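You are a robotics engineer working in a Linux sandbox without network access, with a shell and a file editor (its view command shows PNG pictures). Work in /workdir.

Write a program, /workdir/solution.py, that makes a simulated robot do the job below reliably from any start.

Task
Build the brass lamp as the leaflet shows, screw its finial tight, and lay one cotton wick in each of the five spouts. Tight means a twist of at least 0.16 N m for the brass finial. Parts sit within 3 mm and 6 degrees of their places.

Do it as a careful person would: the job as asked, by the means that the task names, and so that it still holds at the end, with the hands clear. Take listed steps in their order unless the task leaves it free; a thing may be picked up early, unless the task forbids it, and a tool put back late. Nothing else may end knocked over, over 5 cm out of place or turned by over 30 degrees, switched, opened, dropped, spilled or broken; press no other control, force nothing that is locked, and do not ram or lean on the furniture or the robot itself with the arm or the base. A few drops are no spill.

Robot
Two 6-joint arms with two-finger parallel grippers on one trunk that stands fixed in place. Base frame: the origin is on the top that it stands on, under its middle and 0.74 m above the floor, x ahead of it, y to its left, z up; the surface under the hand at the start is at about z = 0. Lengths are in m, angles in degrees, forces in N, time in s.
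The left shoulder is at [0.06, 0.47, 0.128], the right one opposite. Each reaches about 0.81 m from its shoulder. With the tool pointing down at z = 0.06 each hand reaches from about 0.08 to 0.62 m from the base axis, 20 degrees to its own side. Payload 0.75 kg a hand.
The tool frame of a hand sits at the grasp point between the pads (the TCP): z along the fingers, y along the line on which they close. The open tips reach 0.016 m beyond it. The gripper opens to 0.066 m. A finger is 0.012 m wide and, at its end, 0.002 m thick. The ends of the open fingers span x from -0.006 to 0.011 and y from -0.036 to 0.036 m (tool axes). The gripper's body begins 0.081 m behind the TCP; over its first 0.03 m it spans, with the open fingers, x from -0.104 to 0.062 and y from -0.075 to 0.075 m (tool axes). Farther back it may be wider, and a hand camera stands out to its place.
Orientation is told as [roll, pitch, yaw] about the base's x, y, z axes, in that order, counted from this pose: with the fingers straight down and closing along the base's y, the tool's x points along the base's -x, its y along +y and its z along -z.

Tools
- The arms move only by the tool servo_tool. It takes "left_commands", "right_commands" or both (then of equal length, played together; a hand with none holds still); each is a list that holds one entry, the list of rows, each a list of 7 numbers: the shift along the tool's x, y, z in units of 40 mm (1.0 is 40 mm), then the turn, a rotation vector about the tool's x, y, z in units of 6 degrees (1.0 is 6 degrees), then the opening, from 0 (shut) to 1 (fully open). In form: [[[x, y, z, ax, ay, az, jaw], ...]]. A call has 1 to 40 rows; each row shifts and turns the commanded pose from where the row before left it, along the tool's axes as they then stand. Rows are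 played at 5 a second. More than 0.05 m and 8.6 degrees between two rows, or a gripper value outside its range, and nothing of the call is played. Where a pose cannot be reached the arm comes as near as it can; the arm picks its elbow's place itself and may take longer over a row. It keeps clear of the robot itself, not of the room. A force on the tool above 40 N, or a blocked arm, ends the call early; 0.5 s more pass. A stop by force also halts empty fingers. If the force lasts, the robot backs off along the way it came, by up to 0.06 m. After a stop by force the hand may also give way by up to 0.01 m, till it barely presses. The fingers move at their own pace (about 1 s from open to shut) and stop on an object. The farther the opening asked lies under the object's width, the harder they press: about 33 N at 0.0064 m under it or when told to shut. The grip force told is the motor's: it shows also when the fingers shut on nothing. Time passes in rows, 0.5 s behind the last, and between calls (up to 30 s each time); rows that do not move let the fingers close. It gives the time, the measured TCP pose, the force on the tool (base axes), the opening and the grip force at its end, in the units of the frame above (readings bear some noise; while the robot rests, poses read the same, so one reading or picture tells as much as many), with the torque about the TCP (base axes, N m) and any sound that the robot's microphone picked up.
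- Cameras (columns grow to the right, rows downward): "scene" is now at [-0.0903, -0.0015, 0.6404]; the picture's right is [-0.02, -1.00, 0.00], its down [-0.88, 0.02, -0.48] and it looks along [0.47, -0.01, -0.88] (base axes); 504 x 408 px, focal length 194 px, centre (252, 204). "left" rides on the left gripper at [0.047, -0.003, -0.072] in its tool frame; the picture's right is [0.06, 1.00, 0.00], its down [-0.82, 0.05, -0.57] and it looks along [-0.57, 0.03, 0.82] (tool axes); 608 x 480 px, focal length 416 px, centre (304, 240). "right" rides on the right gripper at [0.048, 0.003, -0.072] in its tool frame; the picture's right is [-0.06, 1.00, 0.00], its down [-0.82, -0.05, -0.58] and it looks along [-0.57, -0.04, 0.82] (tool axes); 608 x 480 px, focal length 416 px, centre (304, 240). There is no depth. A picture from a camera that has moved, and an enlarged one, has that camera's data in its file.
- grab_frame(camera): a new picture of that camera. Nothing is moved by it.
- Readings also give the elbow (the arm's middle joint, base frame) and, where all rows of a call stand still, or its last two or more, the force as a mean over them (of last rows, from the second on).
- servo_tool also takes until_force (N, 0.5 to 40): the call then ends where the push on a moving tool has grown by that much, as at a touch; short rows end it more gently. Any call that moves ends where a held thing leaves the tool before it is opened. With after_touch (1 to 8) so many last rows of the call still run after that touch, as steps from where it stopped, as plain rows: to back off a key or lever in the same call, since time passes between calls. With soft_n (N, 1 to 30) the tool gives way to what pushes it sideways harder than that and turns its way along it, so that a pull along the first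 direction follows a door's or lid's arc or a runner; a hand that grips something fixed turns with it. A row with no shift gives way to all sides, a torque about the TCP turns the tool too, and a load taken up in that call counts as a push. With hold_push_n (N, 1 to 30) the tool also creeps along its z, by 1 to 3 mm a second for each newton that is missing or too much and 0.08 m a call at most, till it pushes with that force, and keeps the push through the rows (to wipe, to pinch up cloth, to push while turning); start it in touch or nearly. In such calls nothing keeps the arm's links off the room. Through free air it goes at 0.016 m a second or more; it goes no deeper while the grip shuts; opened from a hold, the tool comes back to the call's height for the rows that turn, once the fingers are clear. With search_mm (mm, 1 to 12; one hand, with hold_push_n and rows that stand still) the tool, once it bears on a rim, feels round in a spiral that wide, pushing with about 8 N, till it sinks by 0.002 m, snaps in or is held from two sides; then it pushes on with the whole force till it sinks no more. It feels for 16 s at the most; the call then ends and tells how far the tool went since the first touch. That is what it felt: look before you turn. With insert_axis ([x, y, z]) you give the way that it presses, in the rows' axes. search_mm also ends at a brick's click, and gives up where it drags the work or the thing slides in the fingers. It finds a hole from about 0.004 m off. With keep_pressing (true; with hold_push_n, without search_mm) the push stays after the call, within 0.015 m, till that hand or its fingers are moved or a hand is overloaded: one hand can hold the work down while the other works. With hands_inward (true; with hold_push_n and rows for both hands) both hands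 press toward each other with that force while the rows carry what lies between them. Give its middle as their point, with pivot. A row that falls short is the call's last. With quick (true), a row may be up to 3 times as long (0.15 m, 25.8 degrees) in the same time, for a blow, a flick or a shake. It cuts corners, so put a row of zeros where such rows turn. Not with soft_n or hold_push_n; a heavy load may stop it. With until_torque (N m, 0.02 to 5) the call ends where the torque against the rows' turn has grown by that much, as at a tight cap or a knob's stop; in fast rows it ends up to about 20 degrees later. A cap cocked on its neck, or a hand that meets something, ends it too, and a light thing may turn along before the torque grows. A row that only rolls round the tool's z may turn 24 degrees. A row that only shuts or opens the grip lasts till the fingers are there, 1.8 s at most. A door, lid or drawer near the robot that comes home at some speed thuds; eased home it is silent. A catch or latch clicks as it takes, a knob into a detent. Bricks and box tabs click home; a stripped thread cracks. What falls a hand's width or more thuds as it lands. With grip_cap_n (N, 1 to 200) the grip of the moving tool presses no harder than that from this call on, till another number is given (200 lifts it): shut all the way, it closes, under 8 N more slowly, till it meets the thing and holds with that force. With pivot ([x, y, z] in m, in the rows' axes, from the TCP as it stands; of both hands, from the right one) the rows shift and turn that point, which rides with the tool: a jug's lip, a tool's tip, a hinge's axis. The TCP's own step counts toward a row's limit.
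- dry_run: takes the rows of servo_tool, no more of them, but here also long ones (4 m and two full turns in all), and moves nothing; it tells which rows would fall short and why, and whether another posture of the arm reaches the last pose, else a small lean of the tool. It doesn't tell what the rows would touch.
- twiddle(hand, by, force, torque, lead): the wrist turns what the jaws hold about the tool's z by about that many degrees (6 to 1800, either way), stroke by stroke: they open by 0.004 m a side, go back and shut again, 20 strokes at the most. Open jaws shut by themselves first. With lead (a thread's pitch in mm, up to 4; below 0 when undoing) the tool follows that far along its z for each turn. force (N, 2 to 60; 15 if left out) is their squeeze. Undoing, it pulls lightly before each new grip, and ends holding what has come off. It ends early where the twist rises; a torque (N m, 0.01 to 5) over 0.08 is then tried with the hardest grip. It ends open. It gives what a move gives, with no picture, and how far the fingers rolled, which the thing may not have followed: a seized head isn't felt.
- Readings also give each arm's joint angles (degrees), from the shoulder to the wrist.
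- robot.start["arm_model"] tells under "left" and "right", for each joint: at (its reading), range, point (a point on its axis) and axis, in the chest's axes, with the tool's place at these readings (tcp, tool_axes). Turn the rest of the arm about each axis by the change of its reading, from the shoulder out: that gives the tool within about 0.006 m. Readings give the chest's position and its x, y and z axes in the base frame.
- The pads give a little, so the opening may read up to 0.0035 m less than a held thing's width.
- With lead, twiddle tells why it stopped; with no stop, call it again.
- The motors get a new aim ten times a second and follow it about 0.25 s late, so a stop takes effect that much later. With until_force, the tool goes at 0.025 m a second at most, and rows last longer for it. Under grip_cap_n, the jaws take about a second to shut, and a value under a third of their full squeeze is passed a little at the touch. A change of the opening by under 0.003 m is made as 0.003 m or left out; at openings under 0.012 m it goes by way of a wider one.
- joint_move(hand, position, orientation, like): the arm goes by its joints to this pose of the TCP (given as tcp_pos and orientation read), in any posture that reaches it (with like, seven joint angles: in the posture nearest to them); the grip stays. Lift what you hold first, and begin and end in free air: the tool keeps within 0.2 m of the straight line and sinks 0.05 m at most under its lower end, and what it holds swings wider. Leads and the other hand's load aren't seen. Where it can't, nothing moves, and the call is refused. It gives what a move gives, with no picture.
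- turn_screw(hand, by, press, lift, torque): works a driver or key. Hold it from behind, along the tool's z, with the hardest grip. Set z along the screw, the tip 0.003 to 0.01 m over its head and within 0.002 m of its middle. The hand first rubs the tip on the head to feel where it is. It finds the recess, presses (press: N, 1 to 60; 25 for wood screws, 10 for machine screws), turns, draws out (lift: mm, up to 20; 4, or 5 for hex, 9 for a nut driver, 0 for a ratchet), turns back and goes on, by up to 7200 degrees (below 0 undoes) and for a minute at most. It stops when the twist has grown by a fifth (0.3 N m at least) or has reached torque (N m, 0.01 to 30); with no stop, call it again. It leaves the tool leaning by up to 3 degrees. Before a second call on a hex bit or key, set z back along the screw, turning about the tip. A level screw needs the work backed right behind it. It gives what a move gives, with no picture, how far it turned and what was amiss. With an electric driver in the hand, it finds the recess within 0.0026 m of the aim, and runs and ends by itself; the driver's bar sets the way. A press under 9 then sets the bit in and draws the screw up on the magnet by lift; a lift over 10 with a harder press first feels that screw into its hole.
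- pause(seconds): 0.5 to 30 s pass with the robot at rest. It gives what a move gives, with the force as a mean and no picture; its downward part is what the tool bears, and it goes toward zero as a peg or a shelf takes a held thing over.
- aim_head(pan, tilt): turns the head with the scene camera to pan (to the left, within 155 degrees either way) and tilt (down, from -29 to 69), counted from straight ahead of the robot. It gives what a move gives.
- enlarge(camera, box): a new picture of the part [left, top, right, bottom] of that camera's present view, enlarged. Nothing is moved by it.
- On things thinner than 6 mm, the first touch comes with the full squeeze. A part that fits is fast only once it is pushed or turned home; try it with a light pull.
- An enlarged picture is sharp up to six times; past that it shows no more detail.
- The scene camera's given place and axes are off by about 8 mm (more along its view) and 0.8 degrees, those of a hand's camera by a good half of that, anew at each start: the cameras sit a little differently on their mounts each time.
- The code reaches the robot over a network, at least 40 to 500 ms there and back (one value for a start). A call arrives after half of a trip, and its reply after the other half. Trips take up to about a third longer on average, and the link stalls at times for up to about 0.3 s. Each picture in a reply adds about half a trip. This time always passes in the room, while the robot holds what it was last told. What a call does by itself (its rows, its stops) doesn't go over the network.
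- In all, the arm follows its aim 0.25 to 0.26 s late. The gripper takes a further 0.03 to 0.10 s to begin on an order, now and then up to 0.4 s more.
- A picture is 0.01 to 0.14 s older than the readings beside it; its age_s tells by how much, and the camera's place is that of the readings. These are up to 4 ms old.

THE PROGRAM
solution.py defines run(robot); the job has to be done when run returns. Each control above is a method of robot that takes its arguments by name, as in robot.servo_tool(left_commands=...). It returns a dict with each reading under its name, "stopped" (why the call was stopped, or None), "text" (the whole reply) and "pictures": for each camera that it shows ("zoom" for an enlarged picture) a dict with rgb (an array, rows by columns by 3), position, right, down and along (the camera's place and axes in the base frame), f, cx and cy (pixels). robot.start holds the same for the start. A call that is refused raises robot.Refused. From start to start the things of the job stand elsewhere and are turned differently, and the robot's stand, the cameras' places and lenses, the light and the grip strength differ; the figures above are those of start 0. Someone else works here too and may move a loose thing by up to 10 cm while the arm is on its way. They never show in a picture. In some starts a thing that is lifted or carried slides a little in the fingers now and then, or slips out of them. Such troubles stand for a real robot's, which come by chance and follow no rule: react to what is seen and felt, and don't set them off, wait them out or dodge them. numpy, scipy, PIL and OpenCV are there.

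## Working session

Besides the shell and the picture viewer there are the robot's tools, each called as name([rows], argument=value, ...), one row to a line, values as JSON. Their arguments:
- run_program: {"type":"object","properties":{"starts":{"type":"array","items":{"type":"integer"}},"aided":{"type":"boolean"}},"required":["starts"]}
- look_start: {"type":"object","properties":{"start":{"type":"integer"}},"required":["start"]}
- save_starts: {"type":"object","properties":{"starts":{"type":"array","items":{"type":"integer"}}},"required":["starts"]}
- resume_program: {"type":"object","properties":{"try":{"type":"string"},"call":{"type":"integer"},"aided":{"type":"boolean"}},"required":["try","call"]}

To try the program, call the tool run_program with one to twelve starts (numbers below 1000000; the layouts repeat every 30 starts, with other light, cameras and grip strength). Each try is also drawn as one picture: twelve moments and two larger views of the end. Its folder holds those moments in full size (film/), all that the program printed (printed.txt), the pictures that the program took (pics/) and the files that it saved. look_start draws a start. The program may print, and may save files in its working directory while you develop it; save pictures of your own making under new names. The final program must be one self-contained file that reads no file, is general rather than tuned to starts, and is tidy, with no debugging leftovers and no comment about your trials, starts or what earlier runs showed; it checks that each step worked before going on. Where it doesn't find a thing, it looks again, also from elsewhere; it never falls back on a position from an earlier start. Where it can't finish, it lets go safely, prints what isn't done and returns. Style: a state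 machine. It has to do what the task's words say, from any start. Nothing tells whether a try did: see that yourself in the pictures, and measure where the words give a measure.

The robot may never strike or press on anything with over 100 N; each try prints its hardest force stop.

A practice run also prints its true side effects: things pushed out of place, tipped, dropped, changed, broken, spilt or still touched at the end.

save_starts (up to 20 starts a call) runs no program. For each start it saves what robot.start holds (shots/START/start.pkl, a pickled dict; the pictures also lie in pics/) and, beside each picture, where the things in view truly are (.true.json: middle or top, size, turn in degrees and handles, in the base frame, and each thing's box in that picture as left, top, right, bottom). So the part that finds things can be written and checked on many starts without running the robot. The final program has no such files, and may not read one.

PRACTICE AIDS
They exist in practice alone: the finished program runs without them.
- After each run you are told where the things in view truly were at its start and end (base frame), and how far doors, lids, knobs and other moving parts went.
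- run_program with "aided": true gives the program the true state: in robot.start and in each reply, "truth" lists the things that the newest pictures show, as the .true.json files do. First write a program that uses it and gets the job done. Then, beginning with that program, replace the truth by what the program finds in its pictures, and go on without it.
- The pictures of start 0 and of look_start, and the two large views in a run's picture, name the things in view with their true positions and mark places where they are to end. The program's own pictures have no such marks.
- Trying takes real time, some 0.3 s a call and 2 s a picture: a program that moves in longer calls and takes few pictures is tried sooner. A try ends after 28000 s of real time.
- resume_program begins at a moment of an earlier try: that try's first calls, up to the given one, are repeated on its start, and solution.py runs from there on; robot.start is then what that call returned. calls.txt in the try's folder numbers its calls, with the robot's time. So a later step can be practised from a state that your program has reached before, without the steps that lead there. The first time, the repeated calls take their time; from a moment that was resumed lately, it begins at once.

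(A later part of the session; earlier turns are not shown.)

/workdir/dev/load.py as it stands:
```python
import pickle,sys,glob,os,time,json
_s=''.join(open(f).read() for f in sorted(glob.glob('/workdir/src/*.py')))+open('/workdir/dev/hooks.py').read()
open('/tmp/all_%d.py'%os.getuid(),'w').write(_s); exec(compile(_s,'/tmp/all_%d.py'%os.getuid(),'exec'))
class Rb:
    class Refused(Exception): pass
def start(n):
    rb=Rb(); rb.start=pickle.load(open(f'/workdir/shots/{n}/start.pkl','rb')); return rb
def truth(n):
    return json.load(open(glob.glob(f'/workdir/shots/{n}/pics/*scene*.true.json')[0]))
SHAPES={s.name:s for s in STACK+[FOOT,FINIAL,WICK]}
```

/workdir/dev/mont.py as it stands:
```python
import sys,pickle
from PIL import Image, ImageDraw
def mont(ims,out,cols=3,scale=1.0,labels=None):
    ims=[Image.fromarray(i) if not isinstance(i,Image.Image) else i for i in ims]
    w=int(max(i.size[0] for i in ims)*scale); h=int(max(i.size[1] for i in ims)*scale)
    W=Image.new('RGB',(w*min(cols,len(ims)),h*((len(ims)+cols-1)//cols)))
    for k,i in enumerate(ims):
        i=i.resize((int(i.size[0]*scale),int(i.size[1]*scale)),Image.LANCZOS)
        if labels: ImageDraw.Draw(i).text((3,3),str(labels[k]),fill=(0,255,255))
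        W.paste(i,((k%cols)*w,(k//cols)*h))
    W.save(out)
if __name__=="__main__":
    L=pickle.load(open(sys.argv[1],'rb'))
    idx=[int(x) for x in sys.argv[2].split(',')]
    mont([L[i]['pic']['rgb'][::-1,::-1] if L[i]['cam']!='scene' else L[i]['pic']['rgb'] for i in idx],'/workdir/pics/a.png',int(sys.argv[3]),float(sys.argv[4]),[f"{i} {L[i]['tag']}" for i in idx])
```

```bash
cd /workdir; python dev/rec.py 021_start75 | tr ',' '\n' | awk '$1>520' | tr '\n' ' '; python dev/rec.py 021_start75 549,550,551,557 2 0.7
```

```text
[1  522  525  528  538  539  540  541  542  544  547  549  550  551  553  555  557  561  562  563  564  565  567  570  572  573  574  576  578  580  584  585  586  587  588  590  593  595  596  597  599  601  603  607  608  609  610  611  613  616] 
```

```bash
cd /workdir; cat src/a_base.py | sed -n 1,148p; grep -n "WICK\|Wick" -A3 src/d_shapes.py | sed -n 1,80p
```

```text
"""Builds the brass lamp: stem pieces, oil dish, sleeve, finial and five wicks.

The work board defines the frame in which everything is planned. Each arm calibrates
itself against the board's edges and its own fingers, parts are located by fitting their
outlines to pictures, and a state machine (class Job) runs and checks the leaflet's steps.
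Lengths are in metres and angles in radians unless a name says otherwise.
"""
import itertools
import math
from dataclasses import dataclass

import cv2
import numpy as np
from scipy import ndimage
from scipy.optimize import least_squares
from scipy.sparse.csgraph import dijkstra

MM = 0.001
DEG = math.pi / 180
X, Y, UP = np.eye(3)


class Setback(Exception):
    """A step did not work out; the state machine looks again and retries."""


# ---------------------------------------------------------------------------- geometry

def norm(v):
    return np.linalg.norm(v, axis=-1)


def unit(v):
    v = np.asarray(v, float)
    return v / np.maximum(norm(v), 1e-12)[..., None]


def flat(v):
    return np.asarray(v, float) * [1, 1, 0]


def wrap(angle):
    return (angle + math.pi) % (2 * math.pi) - math.pi


def heading(angle):
    return np.stack([np.cos(angle), np.sin(angle), np.zeros_like(angle, float)], -1)


def angle_between(a, b):
    return np.arccos(np.clip(np.sum(unit(a) * unit(b), -1), -1, 1))


def rotation(vector):
    """Rotation matrices for rotation vectors."""
    vector = np.asarray(vector, float)
    angle = norm(vector)[..., None, None]
    k = np.cross(np.eye(3), unit(vector)[..., None, :])
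    return np.eye(3) + np.sin(angle) * k + (1 - np.cos(angle)) * k @ k


def turn(axis, angle):
    return rotation(np.multiply.outer(angle, axis))


def rotation_vector(R):
    """Inverse of rotation(), for angles short of a half turn."""
    skew = np.stack([R[..., 2, 1] - R[..., 1, 2], R[..., 0, 2] - R[..., 2, 0],
                     R[..., 1, 0] - R[..., 0, 1]], -1) / 2
    cosine = (np.trace(R, axis1=-2, axis2=-1) - 1) / 2
    return unit(skew) * np.arctan2(norm(skew), cosine)[..., None]


def swing(a, b):
    """The shortest rotation that takes direction a to direction b."""
    axis = np.cross(a, b)
    if norm(axis) < 1e-9:
        axis = np.cross(a, X if abs(a[0]) < 0.9 else Y)
    return rotation(unit(axis) * angle_between(a, b))


@dataclass
class Pose:
    """A position and an orientation, or stacks of them."""
    p: np.ndarray
    R: np.ndarray

    def __matmul__(self, other):
        return Pose(self.p + (self.R @ other.p[..., None])[..., 0], self.R @ other.R)

    def __getitem__(self, index):
        return Pose(self.p[index], self.R[index])

    @property
    def axis(self):
        return self.R[..., 2]

    def inverse(self):
        back = np.swapaxes(self.R, -1, -2)
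        return Pose(-(back @ self.p[..., None])[..., 0], back)

    def apply(self, points):
        return points @ np.swapaxes(self.R, -1, -2) + self.p[..., None, :]

    def at(self, point):
        return self.p + self.R @ np.asarray(point, float)

    def shifted(self, shift):
        return Pose(self.p + shift, self.R)

    def nudged(self, twist):
        """Shifted by twist[:3] and turned about its own origin by twist[3:]."""
        return Pose(self.p + twist[..., :3], rotation(twist[..., 3:]) @ self.R)

    def minus(self, other):
        """The twist that nudges other onto this pose."""
        spin = rotation_vector(self.R @ np.swapaxes(other.R, -1, -2))
        return np.concatenate([self.p - other.p, spin], -1)

    def flattened(self):
        """As a plain list of poses, whatever the shape of the stack."""
        shape = np.broadcast_shapes(self.p.shape[:-1], self.R.shape[:-2])
        return Pose(np.broadcast_to(self.p, shape + (3,)).reshape(-1, 3),
                    np.broadcast_to(self.R, shape + (3, 3)).reshape(-1, 3, 3))

    @staticmethod
    def stack(poses):
        return Pose(np.array([pose.p for pose in poses]), np.array([pose.R for pose in poses]))

    @staticmethod
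    def upright(point, yaw=0.0):
        return Pose(point + np.zeros(np.shape(yaw) + (3,)), turn(UP, yaw))

    @staticmethod
    def along(point, axis):
        return Pose(np.asarray(point, float),
                    turn(UP, math.atan2(axis[1], axis[0])) @ turn(Y, angle_between(axis, UP)))


ORIGIN = Pose(np.zeros(3), np.eye(3))
FINGERS_DOWN = np.diag([-1.0, 1.0, -1.0])


def tool_axes(yaw, tilt=0.0):
    """Fingers down, then swung by tilt to point toward the heading yaw."""
    return turn(UP, yaw) @ turn(Y, -np.asarray(tilt)) @ FINGERS_DOWN


246:WICK = Shape("wick", 0.0, [(3.2, 0), (3.2, 52)], [(21.5, 3.8), (19.5, 2.3)], holes=(0, 0),
247-             squeeze=15, play=8, withdrawal=30)
248-
249-STACK = [BELL, LARGE_COLLAR, VASE, SMALL_COLLAR, BEAD, FLARED, DISH, SLEEVE]
--
254:WICK_SEATS = Pose(np.zeros(3), Dish.SPOUT_AXES) @ Pose(np.array([20, 0, 15.2]) * MM, turn(Y, 80 * DEG))
255-
256-
```

View /workdir/pics/a.png

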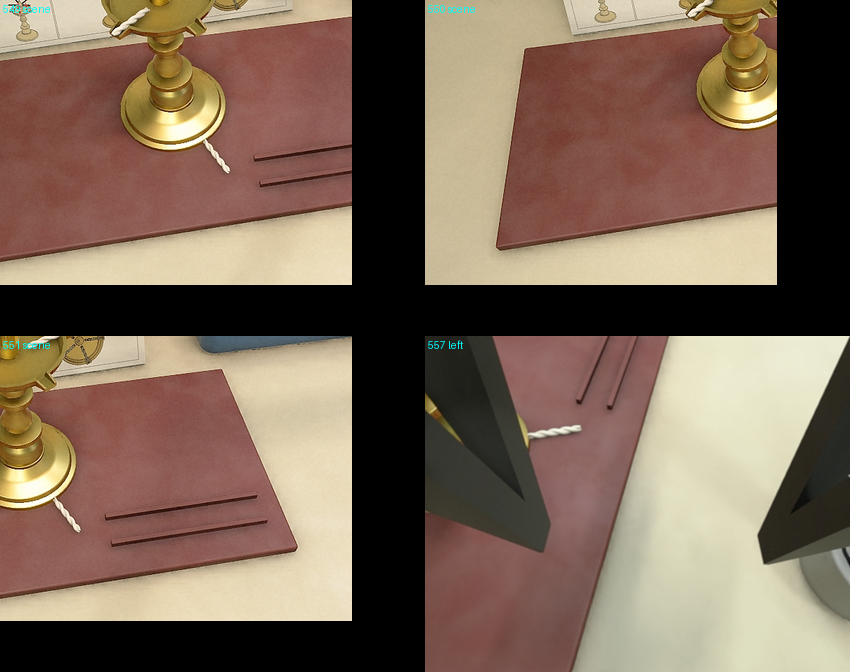

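```bash
cd /workdir; cat src/d_shapes.py
```

```text
# ---------------------------------------------------------------------------- the parts

def crease_edge(inner, outer):
    return is_brass(inner) * is_brass(outer)


def box_distance(points, middle, half):
    beyond = np.abs(points - middle) - half
    return norm(np.maximum(beyond, 0)) + np.minimum(beyond.max(-1), 0)


def rod_distance(points, start, end):
    span = end - start
    share = np.clip(np.sum((points - start) * span, -1) / (np.sum(span ** 2, -1) + 1e-12), 0, 1)
    return norm(points - start - share[..., None] * span)


class Shape:
    """A turned part, given by its profile (radius and height in mm) from the bottom up.

    grips pairs each height at which the fingers may hold it with how far their tips pass
    the axis; holes are the radii of the bore in its bottom and top face; hollow continues
    the profile inward from the top rim. The fingers press with at most squeeze (N), open by
    play to let it go, and draw back by withdrawal.
    """
    CELL, BORDER = 0.5 * MM, 30 * MM

    def __init__(self, name, mass, profile, grips=(), holes=(3.6, 3.6), hollow=(),
                 squeeze=200, play=16, withdrawal=45):
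        self.name, self.mass, self.squeeze = name, mass, squeeze
        self.play, self.withdrawal = play * MM, withdrawal * MM
        self.profile, self.grips, self.holes = (np.array(v) * MM for v in (profile, grips, holes))
        self.radius, self.height = self.profile.max(0)
        self.middle = UP * self.height / 2
        self.reversible = np.allclose(self.profile[::-1] * [1, -1] + [0, self.height], self.profile)
        section = np.vstack([self.profile[0] * [0, 1], self.profile, self.profile[-1] * [0, 1]])
        self.normals = unit(np.diff(section, axis=0)[:, ::-1] * [1, -1])
        if hollow:
            section = np.vstack([section[:-1], np.array(hollow) * MM])
        self.floor = section[-1, 1]
        size = (np.array([self.height + self.BORDER, self.radius]) + self.BORDER) / self.CELL
        solid = np.zeros(size.astype(int), np.uint8)
        cv2.fillPoly(solid, [np.int32((section + [0, self.BORDER]) / self.CELL * 16)], 1, shift=4)
        self.field = self.CELL * (ndimage.distance_transform_edt(1 - solid)
                                  - ndimage.distance_transform_edt(solid) + solid)
        self.rests = self.resting_tilts(solid)

    def resting_tilts(self, solid):
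        """The tilts of the axis at which the part lies still on a level top."""
        rows, columns = np.nonzero(solid)
        balance = np.array([0, np.average(rows, weights=columns) * self.CELL - self.BORDER])
        corners = np.vstack([self.profile, self.profile * [-1, 1]])
        hull = corners[cv2.convexHull(np.float32(corners / MM), returnPoints=False)[:, 0]]
        tilts = set()
        for a, b in zip(hull, np.roll(hull, -1, 0)):
            along = unit(b - a)
            if -1 * MM < (balance - a) @ along < norm(b - a) + 1 * MM and norm(b - a) > 5.5 * MM:
                tilt = math.acos(along[0])
                tilts.add(round(min(tilt, math.pi - tilt) if self.reversible else tilt, 2))
        return np.array(sorted(tilts))

    def resting_axes(self):
        for tilt in self.rests:
            lying = 0.1 < tilt < math.pi - 0.1
            for yaw in range(0, 360, 15) if lying else [0]:
                yield turn(UP, yaw * DEG) @ turn(Y, tilt)

    def radius_at(self, height):
        return np.interp(height, self.profile[:, 1], self.profile[:, 0])

    def rings(self, count=24):
        around = heading(np.arange(count) * 2 * math.pi / count)
        return self.profile[:, :1, None] * around + self.profile[:, 1:, None] * UP

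    def distance(self, points):
        """Signed distance of points, given in the part's own axes, from its surface."""
        cell = np.stack([points[..., 2] + self.BORDER, np.hypot(points[..., 0], points[..., 1])], -1)
        cell /= self.CELL
        inside = np.clip(cell, 0, np.array(self.field.shape) - 1)
        index = np.rint(inside).astype(int)
        return self.field[index[..., 0], index[..., 1]] + self.CELL * norm(cell - inside)

    def against_background(self, eye, points, normals):
        """Which outline points have none of the part just outside them, seen from the eye."""
        points = points + 0.7 * MM * normals
        reach = max(2 * self.radius, self.height)
        steps = np.arange(-reach, reach, 2 * MM)[:, None]
        probes = points[:, None] + unit(points - eye)[:, None] * steps
        return self.distance(probes).min(1) > 0.1 * MM

    def silhouette(self, eye):
        facing = math.atan2(eye[1], eye[0])
        around = heading(facing + np.arange(0.5, 72) * 5 * DEG)
        points, tangents, outward = [], [], []
        for i, (radius, height) in enumerate(self.profile):
            circle = radius * around + height * UP
            faces = self.normals[i:i + 2, :1, None] * around + self.normals[i:i + 2, 1:, None] * UP
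            rim = np.prod(np.sum(faces * (eye - circle), -1), 0) < 0
            rim[::2] &= radius > 18 * MM
            points.append(circle[rim])
            tangents.append(np.cross(UP, around[rim]))
            outward.append(faces.sum(0)[rim])
        for a, b, (out, up) in zip(self.profile, self.profile[1:], self.normals[1:]):
            cosine = (out * a[0] - up * (eye[2] - a[1])) / (out * norm(eye[:2]) + 1e-12)
            count = round(norm(b - a) / (2 * MM))
            for side in (-1, 1) if abs(cosine) < 1 and count else ():
                radial = heading(facing + side * math.acos(cosine))
                plane = np.array([radial, UP])
                points.append((a + np.outer((np.arange(count) + 0.5) / count, b - a)) @ plane)
                tangents.append(np.tile((b - a) @ plane, (count, 1)))
                outward.append(np.tile([out, up] @ plane, (count, 1)))
        points, tangents, outward = map(np.vstack, (points, tangents, outward))
        return points, sight_normals(eye, points, tangents, outward)

    def face_edges(self, eye):
        """The bore and the near rim of the end face that is turned toward the eye."""
        around = heading(math.atan2(eye[1], eye[0]) + np.arange(-11.5, 12) * 15 * DEG)
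        for end, (radius, height), hole in zip((0, -1), self.profile[[0, -1]], self.holes):
            height = self.floor if end else height
            if hole and unit(eye - height * UP)[2] * self.normals[end, 1] > 0.15:
                circles = [(hole, around, hole_edge)]
                if radius < 0.03 and self.normals[end] @ self.normals[1 if end == 0 else -2] < 0.8:
                    circles.append((radius, around[7:17], crease_edge))
                for size, radial, judge in circles:
                    points = size * radial + height * UP
                    if self.distance(points + 4 * MM * unit(eye - points)).min() > 0:
                        yield points, sight_normals(eye, points, np.cross(UP, radial), radial), judge

    def outline(self, picture, pose, edge=brass_edge):
        eye = pose.inverse().at(picture.pose.p)
        points, normals = self.silhouette(eye)
        free = self.against_background(eye, points, normals)
        for points, normals, judge in [(points[free], normals[free], edge), *self.face_edges(eye)]:
            yield pose.apply(points), normals @ pose.R.T, judge

    def stacked_outline(self, picture, pose):
        return self.outline(picture, pose, stacked_edge)

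    def lumps(self):
        """Point sets whose convex hulls make up the part."""
        rings = self.rings()
        return [rings[i:i + 2].reshape(-1, 3) for i in range(len(rings) - 1)]

    def paint(self, picture, pose, canvas, zoom=1.0, corner=0.0):
        for lump in self.lumps():
            pixels = (picture.project(pose.apply(lump)) - corner) * zoom
            cv2.fillConvexPoly(canvas, cv2.convexHull(np.int32(pixels * 8)), 1, shift=3)
        return canvas

    def balls(self):
        """A coarse cover of the part, for carrying it clear of other things."""
        points = np.vstack([self.rings(10).reshape(-1, 3) * [share, share, 1] for share in (0.4, 1)])
        return np.column_stack([points, np.full(len(points), self.radius / 4)])

    def grasps(self, tilts):
        """Tool poses in the part's axes for these tilts (degrees), and the fingers' width."""
        for height, overshoot in self.grips:
            for tilt in tilts:
                axes = tool_axes(0.0, tilt * DEG)
                yield (Pose(height * UP - axes @ (FINGERTIP - overshoot * UP), axes),
                       2 * self.radius_at(height))

    def spins(self):
        """The turns about its axis that leave the part looking the same."""
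        return np.arange(0, 360, 10) * DEG


class Dish(Shape):
    """The oil dish: a bowl with five spouts, which is held by its slanting wall."""
    SPOUT_AXES = turn(UP, np.arange(5) * 72 * DEG)
    # One side of a spout: root and tip of its upper edge, tip and root of its lower edge.
    SPOUT = np.array([[57.3, 8, 24.8], [68.6, 6.6, 22.7], [68.8, 6.6, 18.4], [55, 8, 16]]) * MM
    BOWL = np.array([(54.2, 25), (50, 13)])
    WALL, WALL_SLANT = np.array([54.3, 0, 20.5]) * MM, 23 * DEG

    def resting_axes(self):
        return (turn(UP, yaw * DEG) @ turn(Y, tilt) for tilt in (0, math.pi) for yaw in range(0, 72, 6))

    def distance(self, points):
        radius = np.hypot(points[..., 0], points[..., 1])
        angle = wrap(5 * np.arctan2(points[..., 1], points[..., 0])) / 5
        short = 69 * MM - radius * np.cos(angle)
        spout = np.maximum.reduce([
            np.abs(radius * np.sin(angle)) - 6.6 * MM - 0.12 * short, -short, short - 16 * MM,
            points[..., 2] - 22.7 * MM - 0.19 * short, 18.4 * MM - 0.176 * short - points[..., 2]])
        return np.minimum(super().distance(points), spout)

    def silhouette(self, eye):
        groups = [super().silhouette(eye)]
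        left, right = self.SPOUT, self.SPOUT * [1, -1, 1]
        edges = [(side[a], side[b]) for side in (left, right) for a, b in ((0, 1), (2, 3))]
        for axes in self.SPOUT_AXES:
            middle = axes @ (left.mean(0) * [1, 0, 1])
            for a, b in np.array(edges + [(left[2], right[2])]) @ axes.T:
                points = a + np.outer(np.linspace(0.15, 0.85, 4), b - a)
                groups.append((points, sight_normals(eye, points, b - a, points - middle)))
        return map(np.vstack, zip(*groups))

    def bowl_outline(self, picture, pose):
        """The silhouette, and both edges of the dark inner wall, which glare doesn't reach."""
        yield next(self.outline(picture, pose, shiny_edge))
        eye = pose.inverse().at(picture.pose.p)
        angles = (np.arange(5)[:, None] * 72 + np.arange(12, 61, 3)).ravel() * DEG
        for (radius, height), judge in zip(self.BOWL * MM, (wall_top_edge, wall_foot_edge)):
            radial = heading(angles)
            points = radius * radial + height * UP
            probes = points[:, None] + unit(eye - points)[:, None] * np.arange(3, 40, 2)[:, None] * MM
            wall_shows = np.sum((eye - points) * (0.37 * UP - 0.93 * radial), 1) > 0.05 * norm(eye - points)
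            seen = wall_shows & (self.distance(probes).min(1) > 0)
            normals = sight_normals(eye, points, np.cross(UP, radial), radial)
            yield pose.apply(points[seen]), normals[seen] @ pose.R.T, judge

    def lumps(self):
        spout = np.vstack([self.SPOUT, self.SPOUT * [1, -1, 1]])
        return super().lumps() + [spout @ axes.T for axes in self.SPOUT_AXES]

    def grasps(self, tilts):
        for between in (29 * DEG, 43 * DEG):
            wall = Pose.upright(np.zeros(3), between) @ Pose(self.WALL, turn(Y, self.WALL_SLANT))
            for tilt in tilts:
                for yaw in (-90 * DEG, 90 * DEG) if abs(tilt) < 42 else ():
                    axes = tool_axes(yaw, tilt * DEG)
                    yield wall @ Pose(-axes @ (FINGERTIP - 4 * MM * UP), axes), 4 * MM

    def spins(self):
        return np.arange(5) * 72 * DEG


FOOT = Shape("foot", 1.0, [(66, 0), (66, 5), (60.5, 6.5), (60, 11), (45, 18), (28, 28), (28, 32)],
             holes=(0, 0))
BELL = Shape("bell piece", 0.1, [(26, 0), (26, 3), (24.4, 9.6), (21.4, 16), (17, 21), (12.6, 25),
                                 (14, 28.5), (13.2, 32)], [(31.5, 6)])
LARGE_COLLAR = Shape("large collar", 0.1, [(13, 0), (26.3, 2), (27, 3), (27, 8), (26.3, 9), (13, 11)],
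                     [(8, 5)])
VASE = Shape("vase piece", 0.1, [(11, 0), (15.5, 6), (17.3, 13), (14.5, 22), (10.7, 31), (11, 38),
                                 (12, 45)], [(42, 8)])
SMALL_COLLAR = Shape("small collar", 0.05, [(11, 0), (19.3, 2), (20, 3), (20, 8), (19.3, 9), (11, 11)],
                     [(8, 5)])
BEAD = Shape("stem bead", 0.05, [(10, 0), (14.2, 5), (15, 10), (14.2, 15), (10, 20)], [(11, 7)])
FLARED = Shape("flared piece", 0.05, [(13, 0), (13, 8), (22, 20), (22, 25)], [(22.5, 8)])
DISH = Dish("oil dish", 0.2, [(13, 0), (13, 4), (44, 8), (51, 11), (55, 17.5), (58, 25)],
            hollow=[*Dish.BOWL.tolist(), (49, 12), (0, 12)])
SLEEVE = Shape("top sleeve", 0.03, [(10, 0), (11.5, 2.5), (11.5, 15.5), (10, 18)], [(11, 6)])
FINIAL = Shape("finial", 0.08, [(11.8, 0), (11.8, 16), (7, 16.1), (7, 18.5), (10.3, 23.5), (11.7, 28),
                                (9.8, 34.5), (6.3, 44), (0.9, 62)], [(11, 5), (28, 5)], holes=(3, 0))
WICK = Shape("wick", 0.0, [(3.2, 0), (3.2, 52)], [(21.5, 3.8), (19.5, 2.3)], holes=(0, 0),
             squeeze=15, play=8, withdrawal=30)

STACK = [BELL, LARGE_COLLAR, VASE, SMALL_COLLAR, BEAD, FLARED, DISH, SLEEVE]
SEATS = dict(zip(STACK + [FINIAL], BOARD_TOP + np.cumsum([part.floor for part in [FOOT] + STACK])))
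ROD_RADIUS, ROD_TOP = 3 * MM, BOARD_TOP + 0.217
THREAD_RADIUS, THREAD_LENGTH, PITCH = 2.75 * MM, 11 * MM, 1 * MM
THREAD_START = ROD_TOP - 5 * MM  # the finial sinks this far before its thread takes
WICK_SEATS = Pose(np.zeros(3), Dish.SPOUT_AXES) @ Pose(np.array([20, 0, 15.2]) * MM, turn(Y, 80 * DEG))
```

```bash
cd /workdir; cat src/h_rig.py; sed -n 1,110p src/b_picture.py
```

```text
# ---------------------------------------------------------------------------- the robot

class Rig:
    """The two arms and three cameras, and the moves and looks that the steps share."""

    def __init__(self, robot):
        self.robot = robot
        self.arms = {name: Arm(robot, name) for name in ("left", "right")}
        self.lenses = {name: Picture(data) for name, data in robot.start["pictures"].items()}
        self.head = self.world = None
        self.room, self.random = 0.035, np.random.default_rng(0)

    def other(self, arm):
        return self.arms["left" if arm.name == "right" else "right"]

    def look(self, camera, target=None, half=0.0):
        """A new picture; with a target, enlarged to show that far round it."""
        arm = self.arms.get(camera)
        if target is None:
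            picture = Picture(self.robot.grab_frame(camera=camera)["pictures"][camera])
        else:
            lens = self.lenses[camera]
            lens.pose = arm.calibration.camera(arm.q) if arm else self.head
            reach = lens.size * np.clip(half * lens.scale(target) / lens.size[1], 1 / 12, 0.5)
            middle = np.clip(lens.project(target), reach, lens.size - reach)
            box = np.rint([*(middle - reach), *(middle + reach)]).astype(int).tolist()
            picture = Picture(self.robot.enlarge(camera=camera, box=box)["pictures"]["zoom"])
        if arm:
            arm.q = arm.linkage.inverse(picture.told @ arm.calibration.told_mount.inverse())
            picture.pose = arm.calibration.camera(arm.q)
        elif self.head:
            picture.pose = self.head
        return picture

    def travel(self, arm, goal, speed=0.04):
        """Takes the arm to these joint angles, moving the other one away if it is in the way."""
        if not arm.linkage.allows(goal, 0):
            raise Setback(f"the {arm.name} arm can't reach there")
        arm.regain_track()
        if np.abs(goal - arm.q).max() < 0.5 * DEG:
            return
        other = self.other(arm)
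        for room in (self.room, self.room / 2, self.room / 4):
            for make_way in (False, True):
                others = arm_balls(other, other.q, other.width, other.held)
                blocked = ball_gaps(arm_balls(arm, goal, arm.jaw, arm.held), others).min() < 0.01
                if (make_way or blocked) and not other.held and not arm.parking:
                    self.park(other)
                    others = arm_balls(other, other.q, other.width)
                route = plan_route(self.world, arm, goal, others, room, self.random)
                if route is not None:
                    arm.follow(arm.timed(route, speed), still=1)
                    miss = arm.pose.minus(arm.calibration.tool(goal))
                    arm.tracked = norm(miss[:3]) < 0.02 and norm(miss[3:]) < 5 * DEG
                    if not arm.tracked:
                        raise Setback(f"the {arm.name} arm didn't arrive")
                    return
        arm.shunned.append(goal)
        raise Setback(f"the {arm.name} arm finds no free way")

    def park(self, arm):
        """Puts the hand high up on its own side, out of the head camera's view of the board."""
        arm.parking = True
        try:
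            self.travel(arm, np.radians([-10 * arm.side, -20, 100, 0, 80, 0]))
        finally:
            arm.parking = False

    def clear_hands(self):
        for arm in self.arms.values():
            self.park(arm)

    def find_board(self):
        for tilt in (None, 60, 69, 50):
            if tilt:
                self.robot.aim_head(pan=0, tilt=tilt)
            self.head = None
            picture = self.look("scene")
            board = find_board(picture)
            if board:
                board = self.world.board if self.world and self.world.foot else board
                fit = sight_board(picture, board, (0.01, 1 * DEG), (12, 6, 3, 2))
                log("board", board.p, fit.support)  # dev
                if fit.support > 0.4:
                    self.head = corrected_camera(picture, fit)
                    return board
        raise Setback("the work board isn't in sight")

    def calibrate(self, arm):
        """Finds where the hand and its camera truly are, from the fingers and the board's edges."""
        calibration = arm.calibration = Calibration(arm.linkage, arm.calibration.told_mount)
        views = []

        def sight(q, picture, sure):
            picture.pose = calibration.camera(q)
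            fit = sight_board(picture, self.world.board, *(
                ((0.004, 1 * DEG), (15, 6, 3)) if sure else ((0.012, 3 * DEG), (60, 25, 8, 4, 3))))
            if fit.support * fit.count > 15:
                calibration.add_board(q, picture, fit)

        for goal in plan_calibration(self.world, arm, self.random):
            try:
                self.travel(arm, goal)
            except Setback as setback:
                log("calibration view skipped", setback)  # dev
                continue
            picture = self.look(arm.name)
            picture.pose = calibration.mount
            eye = Pose(picture.pose.p, np.eye(3))
            fit = fit_outline(lambda picture, pose: finger_outline(picture, pose @ eye.inverse(), arm.width),
                              [picture], eye, spread(0.006, 0.8 * DEG), (40, 20, 8, 4, 3), trust=4)
            if fit.support > 0.4:
                calibration.add_fingers(picture, fit)
                calibration.solve()
            views.append((arm.q, picture))
            sight(*views[-1], len(calibration.sightings) > 3)
            calibration.solve()
            log("cal", len(views), fit.support, np.degrees(calibration.offsets))  # dev
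        for _ in range(2):
            calibration.sightings = []
            for view in views:
                sight(*view, True)
            misfits = calibration.solve()
        log("calibrated", arm.name, misfits, np.degrees(calibration.offsets), calibration.values[6:9] / MM, np.degrees(calibration.values[9:12]), calibration.values[12:15] / MM)  # dev
        if (np.sum(misfits < 6) < 5 or not calibration.finger_sightings
                or np.abs(calibration.values / calibration.DOUBT).max() > 8):
            calibration.set(np.zeros(18))
            raise Setback(f"the {arm.name} arm's views of the board don't agree")
        arm.calibrated = True

    def hand_screen(self, *arms):
        """The hands as balls that may hide things from a camera, less the camera's own housing."""
        return np.vstack([moved_balls(arm.pose, hand_balls(arm.width)) for arm in arms])


# ---------------------------------------------------------------------------- pictures

def ramp(value, low, high):
    return np.clip((value - low) / (high - low), 0, 1)


def redness(rgb):
    return np.log((rgb[..., 0] + 6) / (rgb[..., 1] + 6))


def yellowness(rgb):
    return np.log((rgb[..., 1] + 6) / (rgb[..., 2] + 6))


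def is_brass(rgb):
    return ramp(yellowness(rgb), 0.3, 0.5)


def is_board(rgb):
    return ramp(redness(rgb), 0.26, 0.38) * ramp(yellowness(rgb), 0.45, 0.33)


def is_pale(rgb):
    return (ramp(rgb[..., 1], 45, 70) * ramp(redness(rgb), 0.3, 0.2)
            * ramp(yellowness(rgb), 0.5, 0.38))


def is_grey(rgb):
    return ramp(rgb[..., 1], 25, 45) * ramp(redness(rgb), 0.25, 0.15) * ramp(yellowness(rgb), 0.42, 0.25)


def cotton_edge(inner, outer):
    return is_grey(inner) * (1 - 0.8 * is_grey(outer))


def board_edge(inner, outer):
    return is_board(inner) * is_pale(outer)


def finger_edge(inner, outer):
    inner, outer = inner.max(-1), outer.max(-1)
    return ramp(inner, 75, 55) * ramp(outer - inner, 15, 35)


def brass_edge(inner, outer):
    return (0.1 + 0.9 * is_brass(inner)) * (1 - 0.85 * is_brass(outer))


def stacked_edge(inner, outer):
    """The edge of a brass part that may have other brass behind it."""
    return (0.1 + 0.9 * is_brass(inner)) * (1 - 0.5 * is_brass(outer))


def shiny_edge(inner, outer):
    """The edge of brass that may be white with glare."""
    return (0.1 + 0.9 * np.maximum(is_brass(inner), ramp(inner[..., 1], 195, 220))) * (1 - 0.6 * is_brass(outer))


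def wall_top_edge(inner, outer):
    return is_brass(inner) * ramp(outer[..., 1] / (inner[..., 1] + 4), 1.1, 1.4)


def wall_foot_edge(inner, outer):
    return wall_top_edge(outer, inner)


def hole_edge(inner, outer):
    return ramp(outer[..., 1] / (inner[..., 1] + 4), 1.2, 1.8) * ramp(yellowness(outer), 0.1, 0.3)


class Picture:
    """An image with its lens data and the camera's pose (axes: right, down, along)."""

    def __init__(self, data):
        self.rgb = cv2.GaussianBlur(np.asarray(data["rgb"], np.float32), (0, 0), 0.7)
        self.size = np.array(self.rgb.shape[1::-1])
        self.f = data["f"]
        self.centre = np.array([data["cx"], data["cy"]]) - 0.5
        u, _, v = np.linalg.svd(np.column_stack([data["right"], data["down"], data["along"]]))
        self.told = Pose(np.array(data["position"], float), u @ v)
        self.pose = self.told

    def local(self, points):
        return (points - self.pose.p) @ self.pose.R

    def project(self, points):
        c = self.local(points)
        return self.centre + self.f * c[..., :2] / np.maximum(c[..., 2:], 1e-3)

    def ray(self, pixels):
        xy = (np.asarray(pixels, float) - self.centre) / self.f
        return unit(np.concatenate([xy, np.ones_like(xy[..., :1])], -1)) @ self.pose.R.T

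    def on_level(self, pixels, z):
        """Where the rays through these pixels meet the height z."""
        ray = self.ray(pixels)
        return self.pose.p + ray * (z - self.pose.p[2]) / np.minimum(ray[..., 2:], -1e-3)

    def shows(self, points, margin=3):
        pixels = self.project(points)
        return np.all((pixels > margin) & (pixels < self.size - 1 - margin), -1)

    def scale(self, point):
        """Pixels per metre at that point."""
        return self.f / max(self.local(point)[2], 0.01)

    def sample(self, pixels):
        grid = np.asarray(pixels, np.float32)
        grid = grid.reshape(len(grid), -1, 2)
        colours = cv2.remap(self.rgb, grid[..., 0], grid[..., 1], cv2.INTER_LINEAR,
```

```bash
cd /workdir; cat dev/t57.py; for r in 016 017 018 021; do python dev/t57.py $r; done 2>&1 | cut -c1-250
```

```text
exec(open('/workdir/dev/rec.py').read().split("if __name__")[0])
for d in sorted(glob.glob('/workdir/runs/0*')):
    tag=os.path.basename(d)
    if int(tag[:3])<int(sys.argv[1]): continue
    try: r=Run(tag)
    except Exception as e: continue
    for i,(n,a,rep) in enumerate(r.record):
        if isinstance(rep,str): continue
        if rep.get('stopped') and 'held thing' in rep['stopped']:
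            try:
                job=r.job(i+1); label=[s[1] for s in r.snaps if s[0]<=i][-1]
                arm=job.plan.arm; name=job.plan.part.shape.name
                p=np.array(rep[arm.name+'_tcp_pos']); first=[s[0] for s in r.snaps if s[0]<=i and s[1]=='pick'][-1]
                closed=[k for k in range(first,i+1) if r.record[k][1].get('grip_cap_n')]
                t0=r.record[closed[0]][2]['time'] if closed else 0
                print(tag,i+1,label,name,arm.name,'tcp',(p*1000).round(),'from rod %.0f'%(1000*norm(flat(p-job.world.rod(0)))),'from pick %.0f'%(1000*norm(flat(p-job.plan.part.middle))),'after %.1f s'%(rep['time']-t0),rep['stopped'][:90], 'thud' if 'thud' in rep['text'] else '')
            except Exception as e: print(tag,i+1,'?',e)
016_start13 298 thread top sleeve right tcp [161. -46. 171.] from rod 188 from pick 90 after 637.2 s stopped in row 11 (right hand): the held thing left the tool; the commanded pose is now th 
016_start18 143 thread small collar left tcp [308.  54. 162.] from rod 120 from pick 133 after 295.0 s stopped in row 6 (left hand): the held thing left the tool; the commanded pose is now the  
016_start7 221 thread oil dish right tcp [342.   3. 282.] from rod 70 from pick 144 after 449.4 s stopped in row 15 (right hand): the held thing left the tool; the commanded pose is now th thud
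017_start45 208 pick oil dish right tcp [ 355. -199.   84.] from rod 191 from pick 63 after 2.4 s stopped in row 5 (right hand): the held thing left the tool; the commanded pose is now the 
018_start58 135 pick small collar left tcp [141. 246.  75.] from rod 265 from pick 4 after 2.0 s stopped in row 5 (left hand): the held thing left the tool; the commanded pose is now the  
018_start79 141 thread small collar left tcp [330. 174. 141.] from rod 203 from pick 99 after 5.5 s stopped in row 5 (left hand): the held thing left the tool; the commanded pose is now the  
018_start82 92 thread large collar left tcp [344. 189. 225.] from rod 86 from pick 116 after 5.5 s stopped in row 8 (left hand): the held thing left the tool; the commanded pose is now the  thud
018_start82 318 pick finial left tcp [188. 111.  67.] from rod 131 from pick 12 after 2.2 s stopped in row 5 (left hand): the held thing left the tool; the commanded pose is now the  
021_start64 232 thread top sleeve left tcp [136. -18. 150.] from rod 180 from pick 76 after 5.1 s stopped in row 5 (left hand): the held thing left the tool; the commanded pose is now the  
021_start66 223 thread oil dish right tcp [242. -85.  85.] from rod 161 from pick 57 after 6.7 s stopped in row 12 (right hand): the held thing left the tool; the commanded pose is now th 
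021_start75 222 thread oil dish right tcp [ 284. -173.  228.] from rod 183 from pick 132 after 9.2 s stopped in row 8 (right hand): the held thing left the tool; the commanded pose is now the 
021_start75 280 pick finial right tcp [235. -83.  72.] from rod 163 from pick 11 after 2.0 s stopped in row 5 (right hand): the held thing left the tool; the commanded pose is now the 
021_start75 532 pick wick right tcp [379. -87. 247.] from rod 66 from pick 10 after 1.7 s stopped in row 3 (right hand): the held thing left the tool; the commanded pose is now the 
017_start45 208 pick oil dish right tcp [ 355. -199.   84.] from rod 191 from pick 63 after 2.4 s stopped in row 5 (right hand): the held thing left the tool; the commanded pose is now the 
018_start58 135 pick small collar left tcp [141. 246.  75.] from rod 265 from pick 4 after 2.0 s stopped in row 5 (left hand): the held thing left the tool; the commanded pose is now the  
018_start79 141 thread small collar left tcp [330. 174. 141.] from rod 203 from pick 99 after 5.5 s stopped in row 5 (left hand): the held thing left the tool; the commanded pose is now the  
018_start82 92 thread large collar left tcp [344. 189. 225.] from rod 86 from pick 116 after 5.5 s stopped in row 8 (left hand): the held thing left the tool; the commanded pose is now the  thud
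018_start82 318 pick finial left tcp [188. 111.  67.] from rod 131 from pick 12 after 2.2 s stopped in row 5 (left hand): the held thing left the tool; the commanded pose is now the  
021_start64 232 thread top sleeve left tcp [136. -18. 150.] from rod 180 from pick 76 after 5.1 s stopped in row 5 (left hand): the held thing left the tool; the commanded pose is now the  
021_start66 223 thread oil dish right tcp [242. -85.  85.] from rod 161 from pick 57 after 6.7 s stopped in row 12 (right hand): the held thing left the tool; the commanded pose is now th 
021_start75 222 thread oil dish right tcp [ 284. -173.  228.] from rod 183 from pick 132 after 9.2 s stopped in row 8 (right hand): the held thing left the tool; the commanded pose is now the 
021_start75 280 pick finial right tcp [235. -83.  72.] from rod 163 from pick 11 after 2.0 s stopped in row 5 (right hand): the held thing left the tool; the commanded pose is now the 
021_start75 532 pick wick right tcp [379. -87. 247.] from rod 66 from pick 10 after 1.7 s stopped in row 3 (right hand): the held thing left the tool; the commanded pose is now the 
018_start58 135 pick small collar left tcp [141. 246.  75.] from rod 265 from pick 4 after 2.0 s stopped in row 5 (left hand): the held thing left the tool; the commanded pose is now the  
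018_start79 141 thread small collar left tcp [330. 174. 141.] from rod 203 from pick 99 after 5.5 s stopped in row 5 (left hand): the held thing left the tool; the commanded pose is now the  
018_start82 92 thread large collar left tcp [344. 189. 225.] from rod 86 from pick 116 after 5.5 s stopped in row 8 (left hand): the held thing left the tool; the commanded pose is now the  thud
018_start82 318 pick finial left tcp [188. 111.  67.] from rod 131 from pick 12 after 2.2 s stopped in row 5 (left hand): the held thing left the tool; the commanded pose is now the  
021_start64 232 thread top sleeve left tcp [136. -18. 150.] from rod 180 from pick 76 after 5.1 s stopped in row 5 (left hand): the held thing left the tool; the commanded pose is now the  
021_start66 223 thread oil dish right tcp [242. -85.  85.] from rod 161 from pick 57 after 6.7 s stopped in row 12 (right hand): the held thing left the tool; the commanded pose is now th 
021_start75 222 thread oil dish right tcp [ 284. -173.  228.] from rod 183 from pick 132 after 9.2 s stopped in row 8 (right hand): the held thing left the tool; the commanded pose is now the 
021_start75 280 pick finial right tcp [235. -83.  72.] from rod 163 from pick 11 after 2.0 s stopped in row 5 (right hand): the held thing left the tool; the commanded pose is now the 
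021_start75 532 pick wick right tcp [379. -87. 247.] from rod 66 from pick 10 after 1.7 s stopped in row 3 (right hand): the held thing left the tool; the commanded pose is now the 
021_start64 232 thread top sleeve left tcp [136. -18. 150.] from rod 180 from pick 76 after 5.1 s stopped in row 5 (left hand): the held thing left the tool; the commanded pose is now the  
021_start66 223 thread oil dish right tcp [242. -85.  85.] from rod 161 from pick 57 after 6.7 s stopped in row 12 (right hand): the held thing left the tool; the commanded pose is now th 
021_start75 222 thread oil dish right tcp [ 284. -173.  228.] from rod 183 from pick 132 after 9.2 s stopped in row 8 (right hand): the held thing left the tool; the commanded pose is now the 
021_start75 280 pick finial right tcp [235. -83.  72.] from rod 163 from pick 11 after 2.0 s stopped in row 5 (right hand): the held thing left the tool; the commanded pose is now the 
021_start75 532 pick wick right tcp [379. -87. 247.] from rod 66 from pick 10 after 1.7 s stopped in row 3 (right hand): the held thing left the tool; the commanded pose is now the 
```

```bash
cd /workdir; sed -n 36,44p runs/021_start63/printed.txt | cut -c1-200; echo; sed -n 515,530p runs/021_start63/printed.txt | cut -c1-200; echo; sed -n 247,262p runs/021_start60/printed.txt | cut -c1-200; echo;  sed -n 355,385p runs/021_start67/printed.txt | cut -c1-200; echo; sed -n 408,418p runs/021_start67/printed.txt | cut -c1-200; echo; sed -n 464,490p runs/021_start67/printed.txt | cut -c1-200
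```

```text
[ 41    89] STATE choose
[ 41    89] plan bell piece thread left 1.02 tilt 55.00 goal [0. 0. 1.] [ -54.   34.   92.   45.   88. -131.] [-72.  41.  71.  58.  65. -99.]
[ 41    89] STATE pick
[ 43    94] close look 0.93 [-6.51 -7.46 -2.61] [-0.29  0.22  0.  ]
[ 45    98]      settle [-0.84  0.23  0.45]
[ 46    99] closed 0.00 26.63 16.20
Setback: the bell piece isn't in the fingers as it should be
[ 46    99] STATE recover
[ 49   102] STATE survey

[557   980]      settle [ 0.65 -0.7  -0.51]
[560   982] STATE choose
[560   982] plan wick lay_wick right 12.33 tilt 85.00 goal [ 19.91   1.84 203.9 ] [44. 35. 42. 17. 89. 34.] [45. 34. 44. 14. 86. 42.]
[560   982] STATE pick
[563   990] dish 0.54 114 [-1.29  1.63  0.15] [ 0.3  -0.2   0.73] [-0.8  -1.47  1.24]
[565   994]      settle [-1.78  0.02 -0.44]
[566   995]      settle [-0.82  0.83 -0.55]
[567   996] closed 5.60 6.40 15.50
Setback: the right arm can't go straight there
[567   996] STATE recover
[569   998] STATE put_back
[572  1002] STATE recover
[574  1004] STATE survey
[578  1007] foot again 0.74 63 [-1.45  0.42 -0.06]
[578  1007]    foot [371.89 -15.71  28.  ] 0.00 0.00
[578  1007] STATE calibrate_arms

[270   549]   down to -26.6 [ 0.38 -1.11  1.25] [-0.1, -2.8, 3.6]
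[273   552] seated 0.76 82 [ 0.11  1.22 -1.92]
[273   552] STATE choose
[273   552] plan finial set_down left 11.23 tilt 35.00 goal [ -35.29 -120.32 -206.  ] [ -84.   16.  133. -167.   27.  156.] [-88.  52.  48.  33.  70.  99.]
[273   552] STATE pick
[275   558] close look 0.05 [-9.23  3.13 -0.18] [-0.01 -0.   -4.7 ]
Setback: the finial isn't seen where it was
[275   558] STATE recover
[277   562] STATE survey
[282   575] foot again 0.81 60 [ 3.47 -0.85 -0.07]
[282   575]    foot [235.91 -20.95  28.  ] 0.00 0.00
[282   575]    finial [117.33  82.51  23.62] 90.48 0.85
[282   575]    wick [ 122.22 -195.5    23.2 ] 90.00 0.00
[282   575]    wick [ 122.21 -160.46   23.2 ] 90.00 0.00
[282   575]    wick [ 122.22 -125.4    23.2 ] 90.00 0.00
[282   575]    wick [ 121.8  -265.59   23.2 ] 90.00 0.00

[402   732] close look [-3.13 -1.08  0.  ] 179.97
[404   735]      settle [0.03 0.19 0.22]
[405   737] closed 5.90 6.40 26.00
[406   738] STATE lay_wick
[408   744] dish 0.67 112 [-2.87  1.59 -0.44] [ 0.03 -0.09 -2.18] [ 1.76 -3.26  0.  ]
[408   744] held wick 0.96 7 [-0.08  0.    3.27]
[409   747]      settle [-0.61 -0.41  0.62]
[410   748]      settle [-0.02  0.73  1.31]
[411   749]      settle [-0.85  1.07  2.  ]
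[412   750]      settle [-0.07  0.07  0.89]
[415   754] STATE choose
[415   754] plan wick lay_wick left 2.56 tilt 80.00 goal [-13.4   14.85 203.9 ] [-71.  49.  50.  10.  78. -71.] [-51.  23.  59.   0.  98.   0.]
[415   754] STATE pick
Setback: the wick isn't seen where it was
[417   762] STATE recover
[419   764] STATE survey
[424   770] foot again 0.75 62 [ 0.23 -0.32 -0.11]
[424   770]    foot [370.63  85.49  28.  ] 0.00 0.00
[424   770]    wick [260.16 -54.95  23.2 ] 90.00 0.00
[424   770]    wick [260.76 -89.98  23.2 ] 90.00 0.00
[424   770]    wick [ 260.93 -125.13   23.2 ] 90.00 0.00
[424   770]    wick [ 261.59 -160.24   23.2 ] 90.00 0.00
[424   770] STATE calibrate_arms
[424   770] STATE choose
[424   770] STATE find_dish
[426   772] foot again 0.87 62 [-0.18  0.27 -0.17]
[427   772] dish from the head [0.19 0.27 0.26 0.26 0.27 0.48 0.48 0.29 0.23 0.2  0.2  0.22] [-1.11  0.36  0.65] [ 0.07 -0.05 -0.05]
[427   772] STATE choose
[427   772] plan wick lay_wick left 3.45 tilt 80.00 goal [-13.39  14.86 203.9 ] [-64.  46.  56. -14.  74. 123.] [-51.  23.  59.   0.  98.   0.]
[427   772] STATE pick
[429   783] close look [-4.89 -0.76  0.  ] 179.88

[455   834]      settle [0.19 0.03 1.44]
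[456   835]      settle [ 0.22 -0.1   1.52]
[457   836]      settle [ 0.05 -0.19  1.55]
[460   839] STATE choose
[460   839] plan wick lay_wick left 5.68 tilt 80.00 goal [-18.27  -8.14 203.9 ] [-71.  49.  52.   4.  57. -72.] [-54.  21.  63.  -2.  87. -77.]
[460   839] STATE pick
Setback: the wick isn't seen where it was
[462   846] STATE recover
[464   849] STATE survey
[469   855] foot again 0.75 62 [ 0.18 -0.26 -0.11]
[469   855]    foot [370.62  85.5   28.  ] 0.00 0.00

[505   924]   wick off [-0.17  1.71 -0.25] 0.35
[505   924]   wick off [0.03 0.   3.54] 0.76
[505   924]   wick off [ 0.01 -0.79  1.03] 0.20
[505   924] STATE choose
[505   924] plan wick lay_wick left 3.99 tilt 80.00 goal [  9.98  17.33 203.9 ] [-48.  21.  63.   4.  87.  77.] [-48.  21.  63.   3.  87.  77.]
[505   924] STATE pick
[507   929] dish 0.87 122 [-0.97 -0.57  0.42] [-0.13 -0.2  -0.39] [-0.29 -1.19 -0.39]
[509   932]      settle [-0.65  0.29 -1.84]
[510   934]      settle [ 0.31 -0.06 -2.66]
[511   935]      settle [ 0.34 -0.51  1.06]
[512   936] closed 0.00 6.40 8.00
Setback: the wick isn't in the fingers as it should be
[512   936] STATE recover
[516   942] STATE survey
[521   947] foot again 0.77 62 [ 0.29 -0.24 -0.11]
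[521   947]    foot [370.74  85.5   28.  ] 0.00 0.00
[521   947] STATE calibrate_arms
[521   947] STATE choose
[521   947] STATE find_dish
[522   947] foot again 0.87 62 [-0.18  0.27 -0.17]
[523   947] dish from the head [0.21 0.27 0.27 0.27 0.31 0.31 0.46 0.3  0.3  0.21 0.21 0.22] [-0.61  0.33  0.17] [ 0.03 -0.1  -0.1 ]
[523   947] STATE choose
[523   947] STATE inspect
[525   955] dish 0.94 288 [-0.69 -0.62 -0.69] [ 0.08 -0.68 -0.3 ] [-1.05 -1.89  0.  ]
[525   955]   wick score 0.93
[525   955]   wick score 0.92
[525   955]   wick score 0.92
```

```bash
cd /workdir; for f in runs/01[678]_*/printed.txt runs/021_*/printed.txt; do echo -n "$(basename $(dirname $f)): "; awk '/plan oil dish/{f=1; printf " | tilt %s", $10} /plan top sleeve/{f=0} f&&/closed/{printf " closed %s (%s N)", $(NF-2), $NF} f&&/in hand/{for(i=1;i<=NF;i++) if($i=="hand") printf " [%s w%s]", $(i+1), $NF} f&&/^Setback/{printf " SETBACK %s", substr($0,length($0)-70,30)}' $f; echo; done | cut -c1-230
```

```text
016_start0:  | tilt 23.51 closed 3.60 (32.90 N) [0.80 w3.60] [0.76 w3.60]
016_start1:  | tilt 23.51 closed 3.60 (33.20 N) [0.93 w3.60] [0.58 w3.60]
016_start13:  | tilt 23.51 closed 4.00 (27.80 N) [0.86 w4.00] [0.72 w4.00]
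016_start14:  | tilt 30.12 closed 3.60 (33.40 N) [0.88 w3.50] [0.88 w3.50]
016_start18:  | tilt 23.00 closed 3.60 (33.10 N) [0.75 w3.60] [0.76 w3.60]
016_start2:  | tilt 23.51 closed 3.80 (28.40 N) [0.83 w3.80] [0.78 w3.80]
016_start22:  | tilt 30.12 closed 3.60 (28.60 N) [0.78 w3.60] [0.78 w3.40]
016_start27:  | tilt 23.00 closed 3.70 (20.80 N) [0.82 w3.70] [0.67 w3.70]
016_start3:  | tilt 23.51 closed 3.40 (32.20 N) [0.86 w3.40] [0.74 w3.40]
016_start4:  | tilt 23.00 closed 3.80 (20.00 N) [0.96 w3.80] [0.66 w3.80]
016_start5:  | tilt 24.97 closed 0.00 (16.90 N) SETBACK Setback: the oil dish isn't in | tilt 23.00 closed 3.60 (21.10 N) [0.93 w3.60] [0.83 w3.60] [0.81 w3.60]
016_start7:  | tilt 33.46 closed 3.40 (32.90 N) [0.87 w3.40] SETBACK he held thing left the tool; t SETBACK Setback: neither hand can take SETBACK Setback: neither hand can take SETBACK Setback: neither hand can take SETBACK Setba
017_start36:  | tilt 23.00 closed 3.40 (32.80 N) [0.89 w3.40] [0.48 w3.40]
017_start38:  | tilt 23.00 closed 3.70 (33.40 N) [0.78 w3.70] [0.58 w3.70]
017_start39:  | tilt 23.00 closed 3.40 (33.30 N) [0.76 w3.40] [0.69 w3.40] [0.76 w3.40]
017_start40:  | tilt 24.97 closed 3.60 (27.90 N) [0.72 w3.60] [0.65 w3.60]
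017_start41:  | tilt 23.51 closed 3.60 (31.70 N) [0.90 w3.60] [0.81 w3.60] [0.83 w3.60]
017_start42:  | tilt 23.51 closed 3.70 (33.10 N) [0.76 w3.60] [0.66 w3.70] [0.61 w3.60]
017_start45:  | tilt 23.51 closed 3.30 (32.80 N) SETBACK he held thing left the tool; t | tilt 23.51 closed 3.60 (32.70 N) [0.93 w3.60] [0.75 w3.60]
017_start46:  | tilt 23.51 closed 3.60 (31.40 N) [0.92 w3.60] [0.67 w3.60]
017_start47:  | tilt 23.51 closed 3.60 (33.50 N) [0.93 w3.60] [0.84 w3.60]
017_start49: 
017_start50:  | tilt 23.51 closed 3.60 (33.00 N) [0.92 w3.60] [0.76 w3.60]
017_start51:  | tilt 23.51 closed 3.20 (32.70 N) [0.61 w3.20] [0.59 w3.50]
018_start53:  | tilt 23.51 closed 3.70 (33.10 N) [0.77 w3.70] [0.69 w3.70]
018_start54:  | tilt 23.51 closed 3.70 (19.60 N) [0.91 w3.70] [0.62 w3.70] [0.73 w4.10]
018_start55:  | tilt 23.00 closed 3.60 (30.00 N) [0.95 w3.60] [0.58 w3.60]
018_start56:  | tilt 30.12 SETBACK Setback: the oil dish isn't se | tilt 27.23 closed 3.60 (32.60 N) [0.70 w3.60] [0.66 w3.60]
018_start58:  | tilt 23.51 closed 3.90 (20.10 N) [0.81 w3.90] [0.82 w3.90]
018_start59:  | tilt 23.51 closed 3.60 (33.40 N) [0.75 w3.60] [0.51 w3.60]
018_start61:  | tilt 23.51 closed 3.60 (26.80 N) [0.75 w3.60] [0.56 w3.60]
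018_start69:  | tilt 23.51 closed 3.30 (27.10 N) [0.68 w3.30] [0.60 w3.30]
018_start72:  | tilt 23.51 closed 3.60 (26.80 N) [0.84 w3.60] [0.69 w3.40]
018_start73:  | tilt 23.00 closed 3.80 (23.20 N) [0.75 w3.80] [0.61 w3.80]
018_start79:  | tilt 23.00 closed 3.80 (19.90 N) [0.74 w3.80] [0.62 w3.80] SETBACK Setback: the oil dish and the  | tilt 23.00 closed 3.80 (19.60 N) [0.74 w3.80] [0.68 w3.80]
018_start82:  | tilt 30.12 closed 3.80 (27.20 N) [0.75 w3.80] [0.74 w3.80]
021_start60:  | tilt 23.51 closed 3.50 (25.90 N) [0.88 w3.50] [0.85 w3.50] [0.77 w3.50]
021_start62:  | tilt 23.51 closed 3.40 (32.80 N) [0.93 w3.40] [0.73 w3.40]
021_start63:  | tilt 23.00 closed 3.80 (19.80 N) [0.65 w3.80] [0.63 w3.80]
021_start64:  | tilt 23.00 closed 3.50 (32.80 N) [0.89 w3.50] [0.55 w3.50]
021_start65:  | tilt 24.97 closed 3.50 (33.10 N) [0.79 w3.50] [0.26 w3.60]
021_start66:  | tilt 23.00 closed 3.80 (28.60 N) [0.87 w3.80] SETBACK he held thing left the tool; t | tilt 24.97 closed 4.00 (28.20 N) [0.83 w4.00] [0.82 w3.80]
021_start67:  | tilt 41.06 closed 3.80 (32.90 N) [0.89 w3.80] [0.46 w3.20]
021_start68:  | tilt 23.00 closed 3.60 (33.00 N) [0.85 w3.60] [0.54 w3.60]
021_start70:  | tilt 24.97 closed 3.50 (30.90 N) [0.71 w3.50] [0.58 w3.50]
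021_start71:  | tilt 27.23 closed 3.90 (24.90 N) [0.74 w3.90] [0.70 w3.90]
021_start74:  | tilt 33.46 closed 3.70 (33.00 N) [0.86 w3.70] [0.89 w3.70]
021_start75:  | tilt 23.51 closed 3.40 (24.10 N) [0.22 w5.30] SETBACK he held thing left the tool; t | tilt 23.51 closed 3.40 (23.80 N) [0.77 w3.40] [0.71 w3.40]
```

```bash
cd /workdir; python dev/rec.py 021_start75 215,220,232,237 2 0.7; cp pics/a.png pics/b.png; python dev/rec.py 021_start67 417,462,507,525 2 0.7
```

```text
(no output)
```

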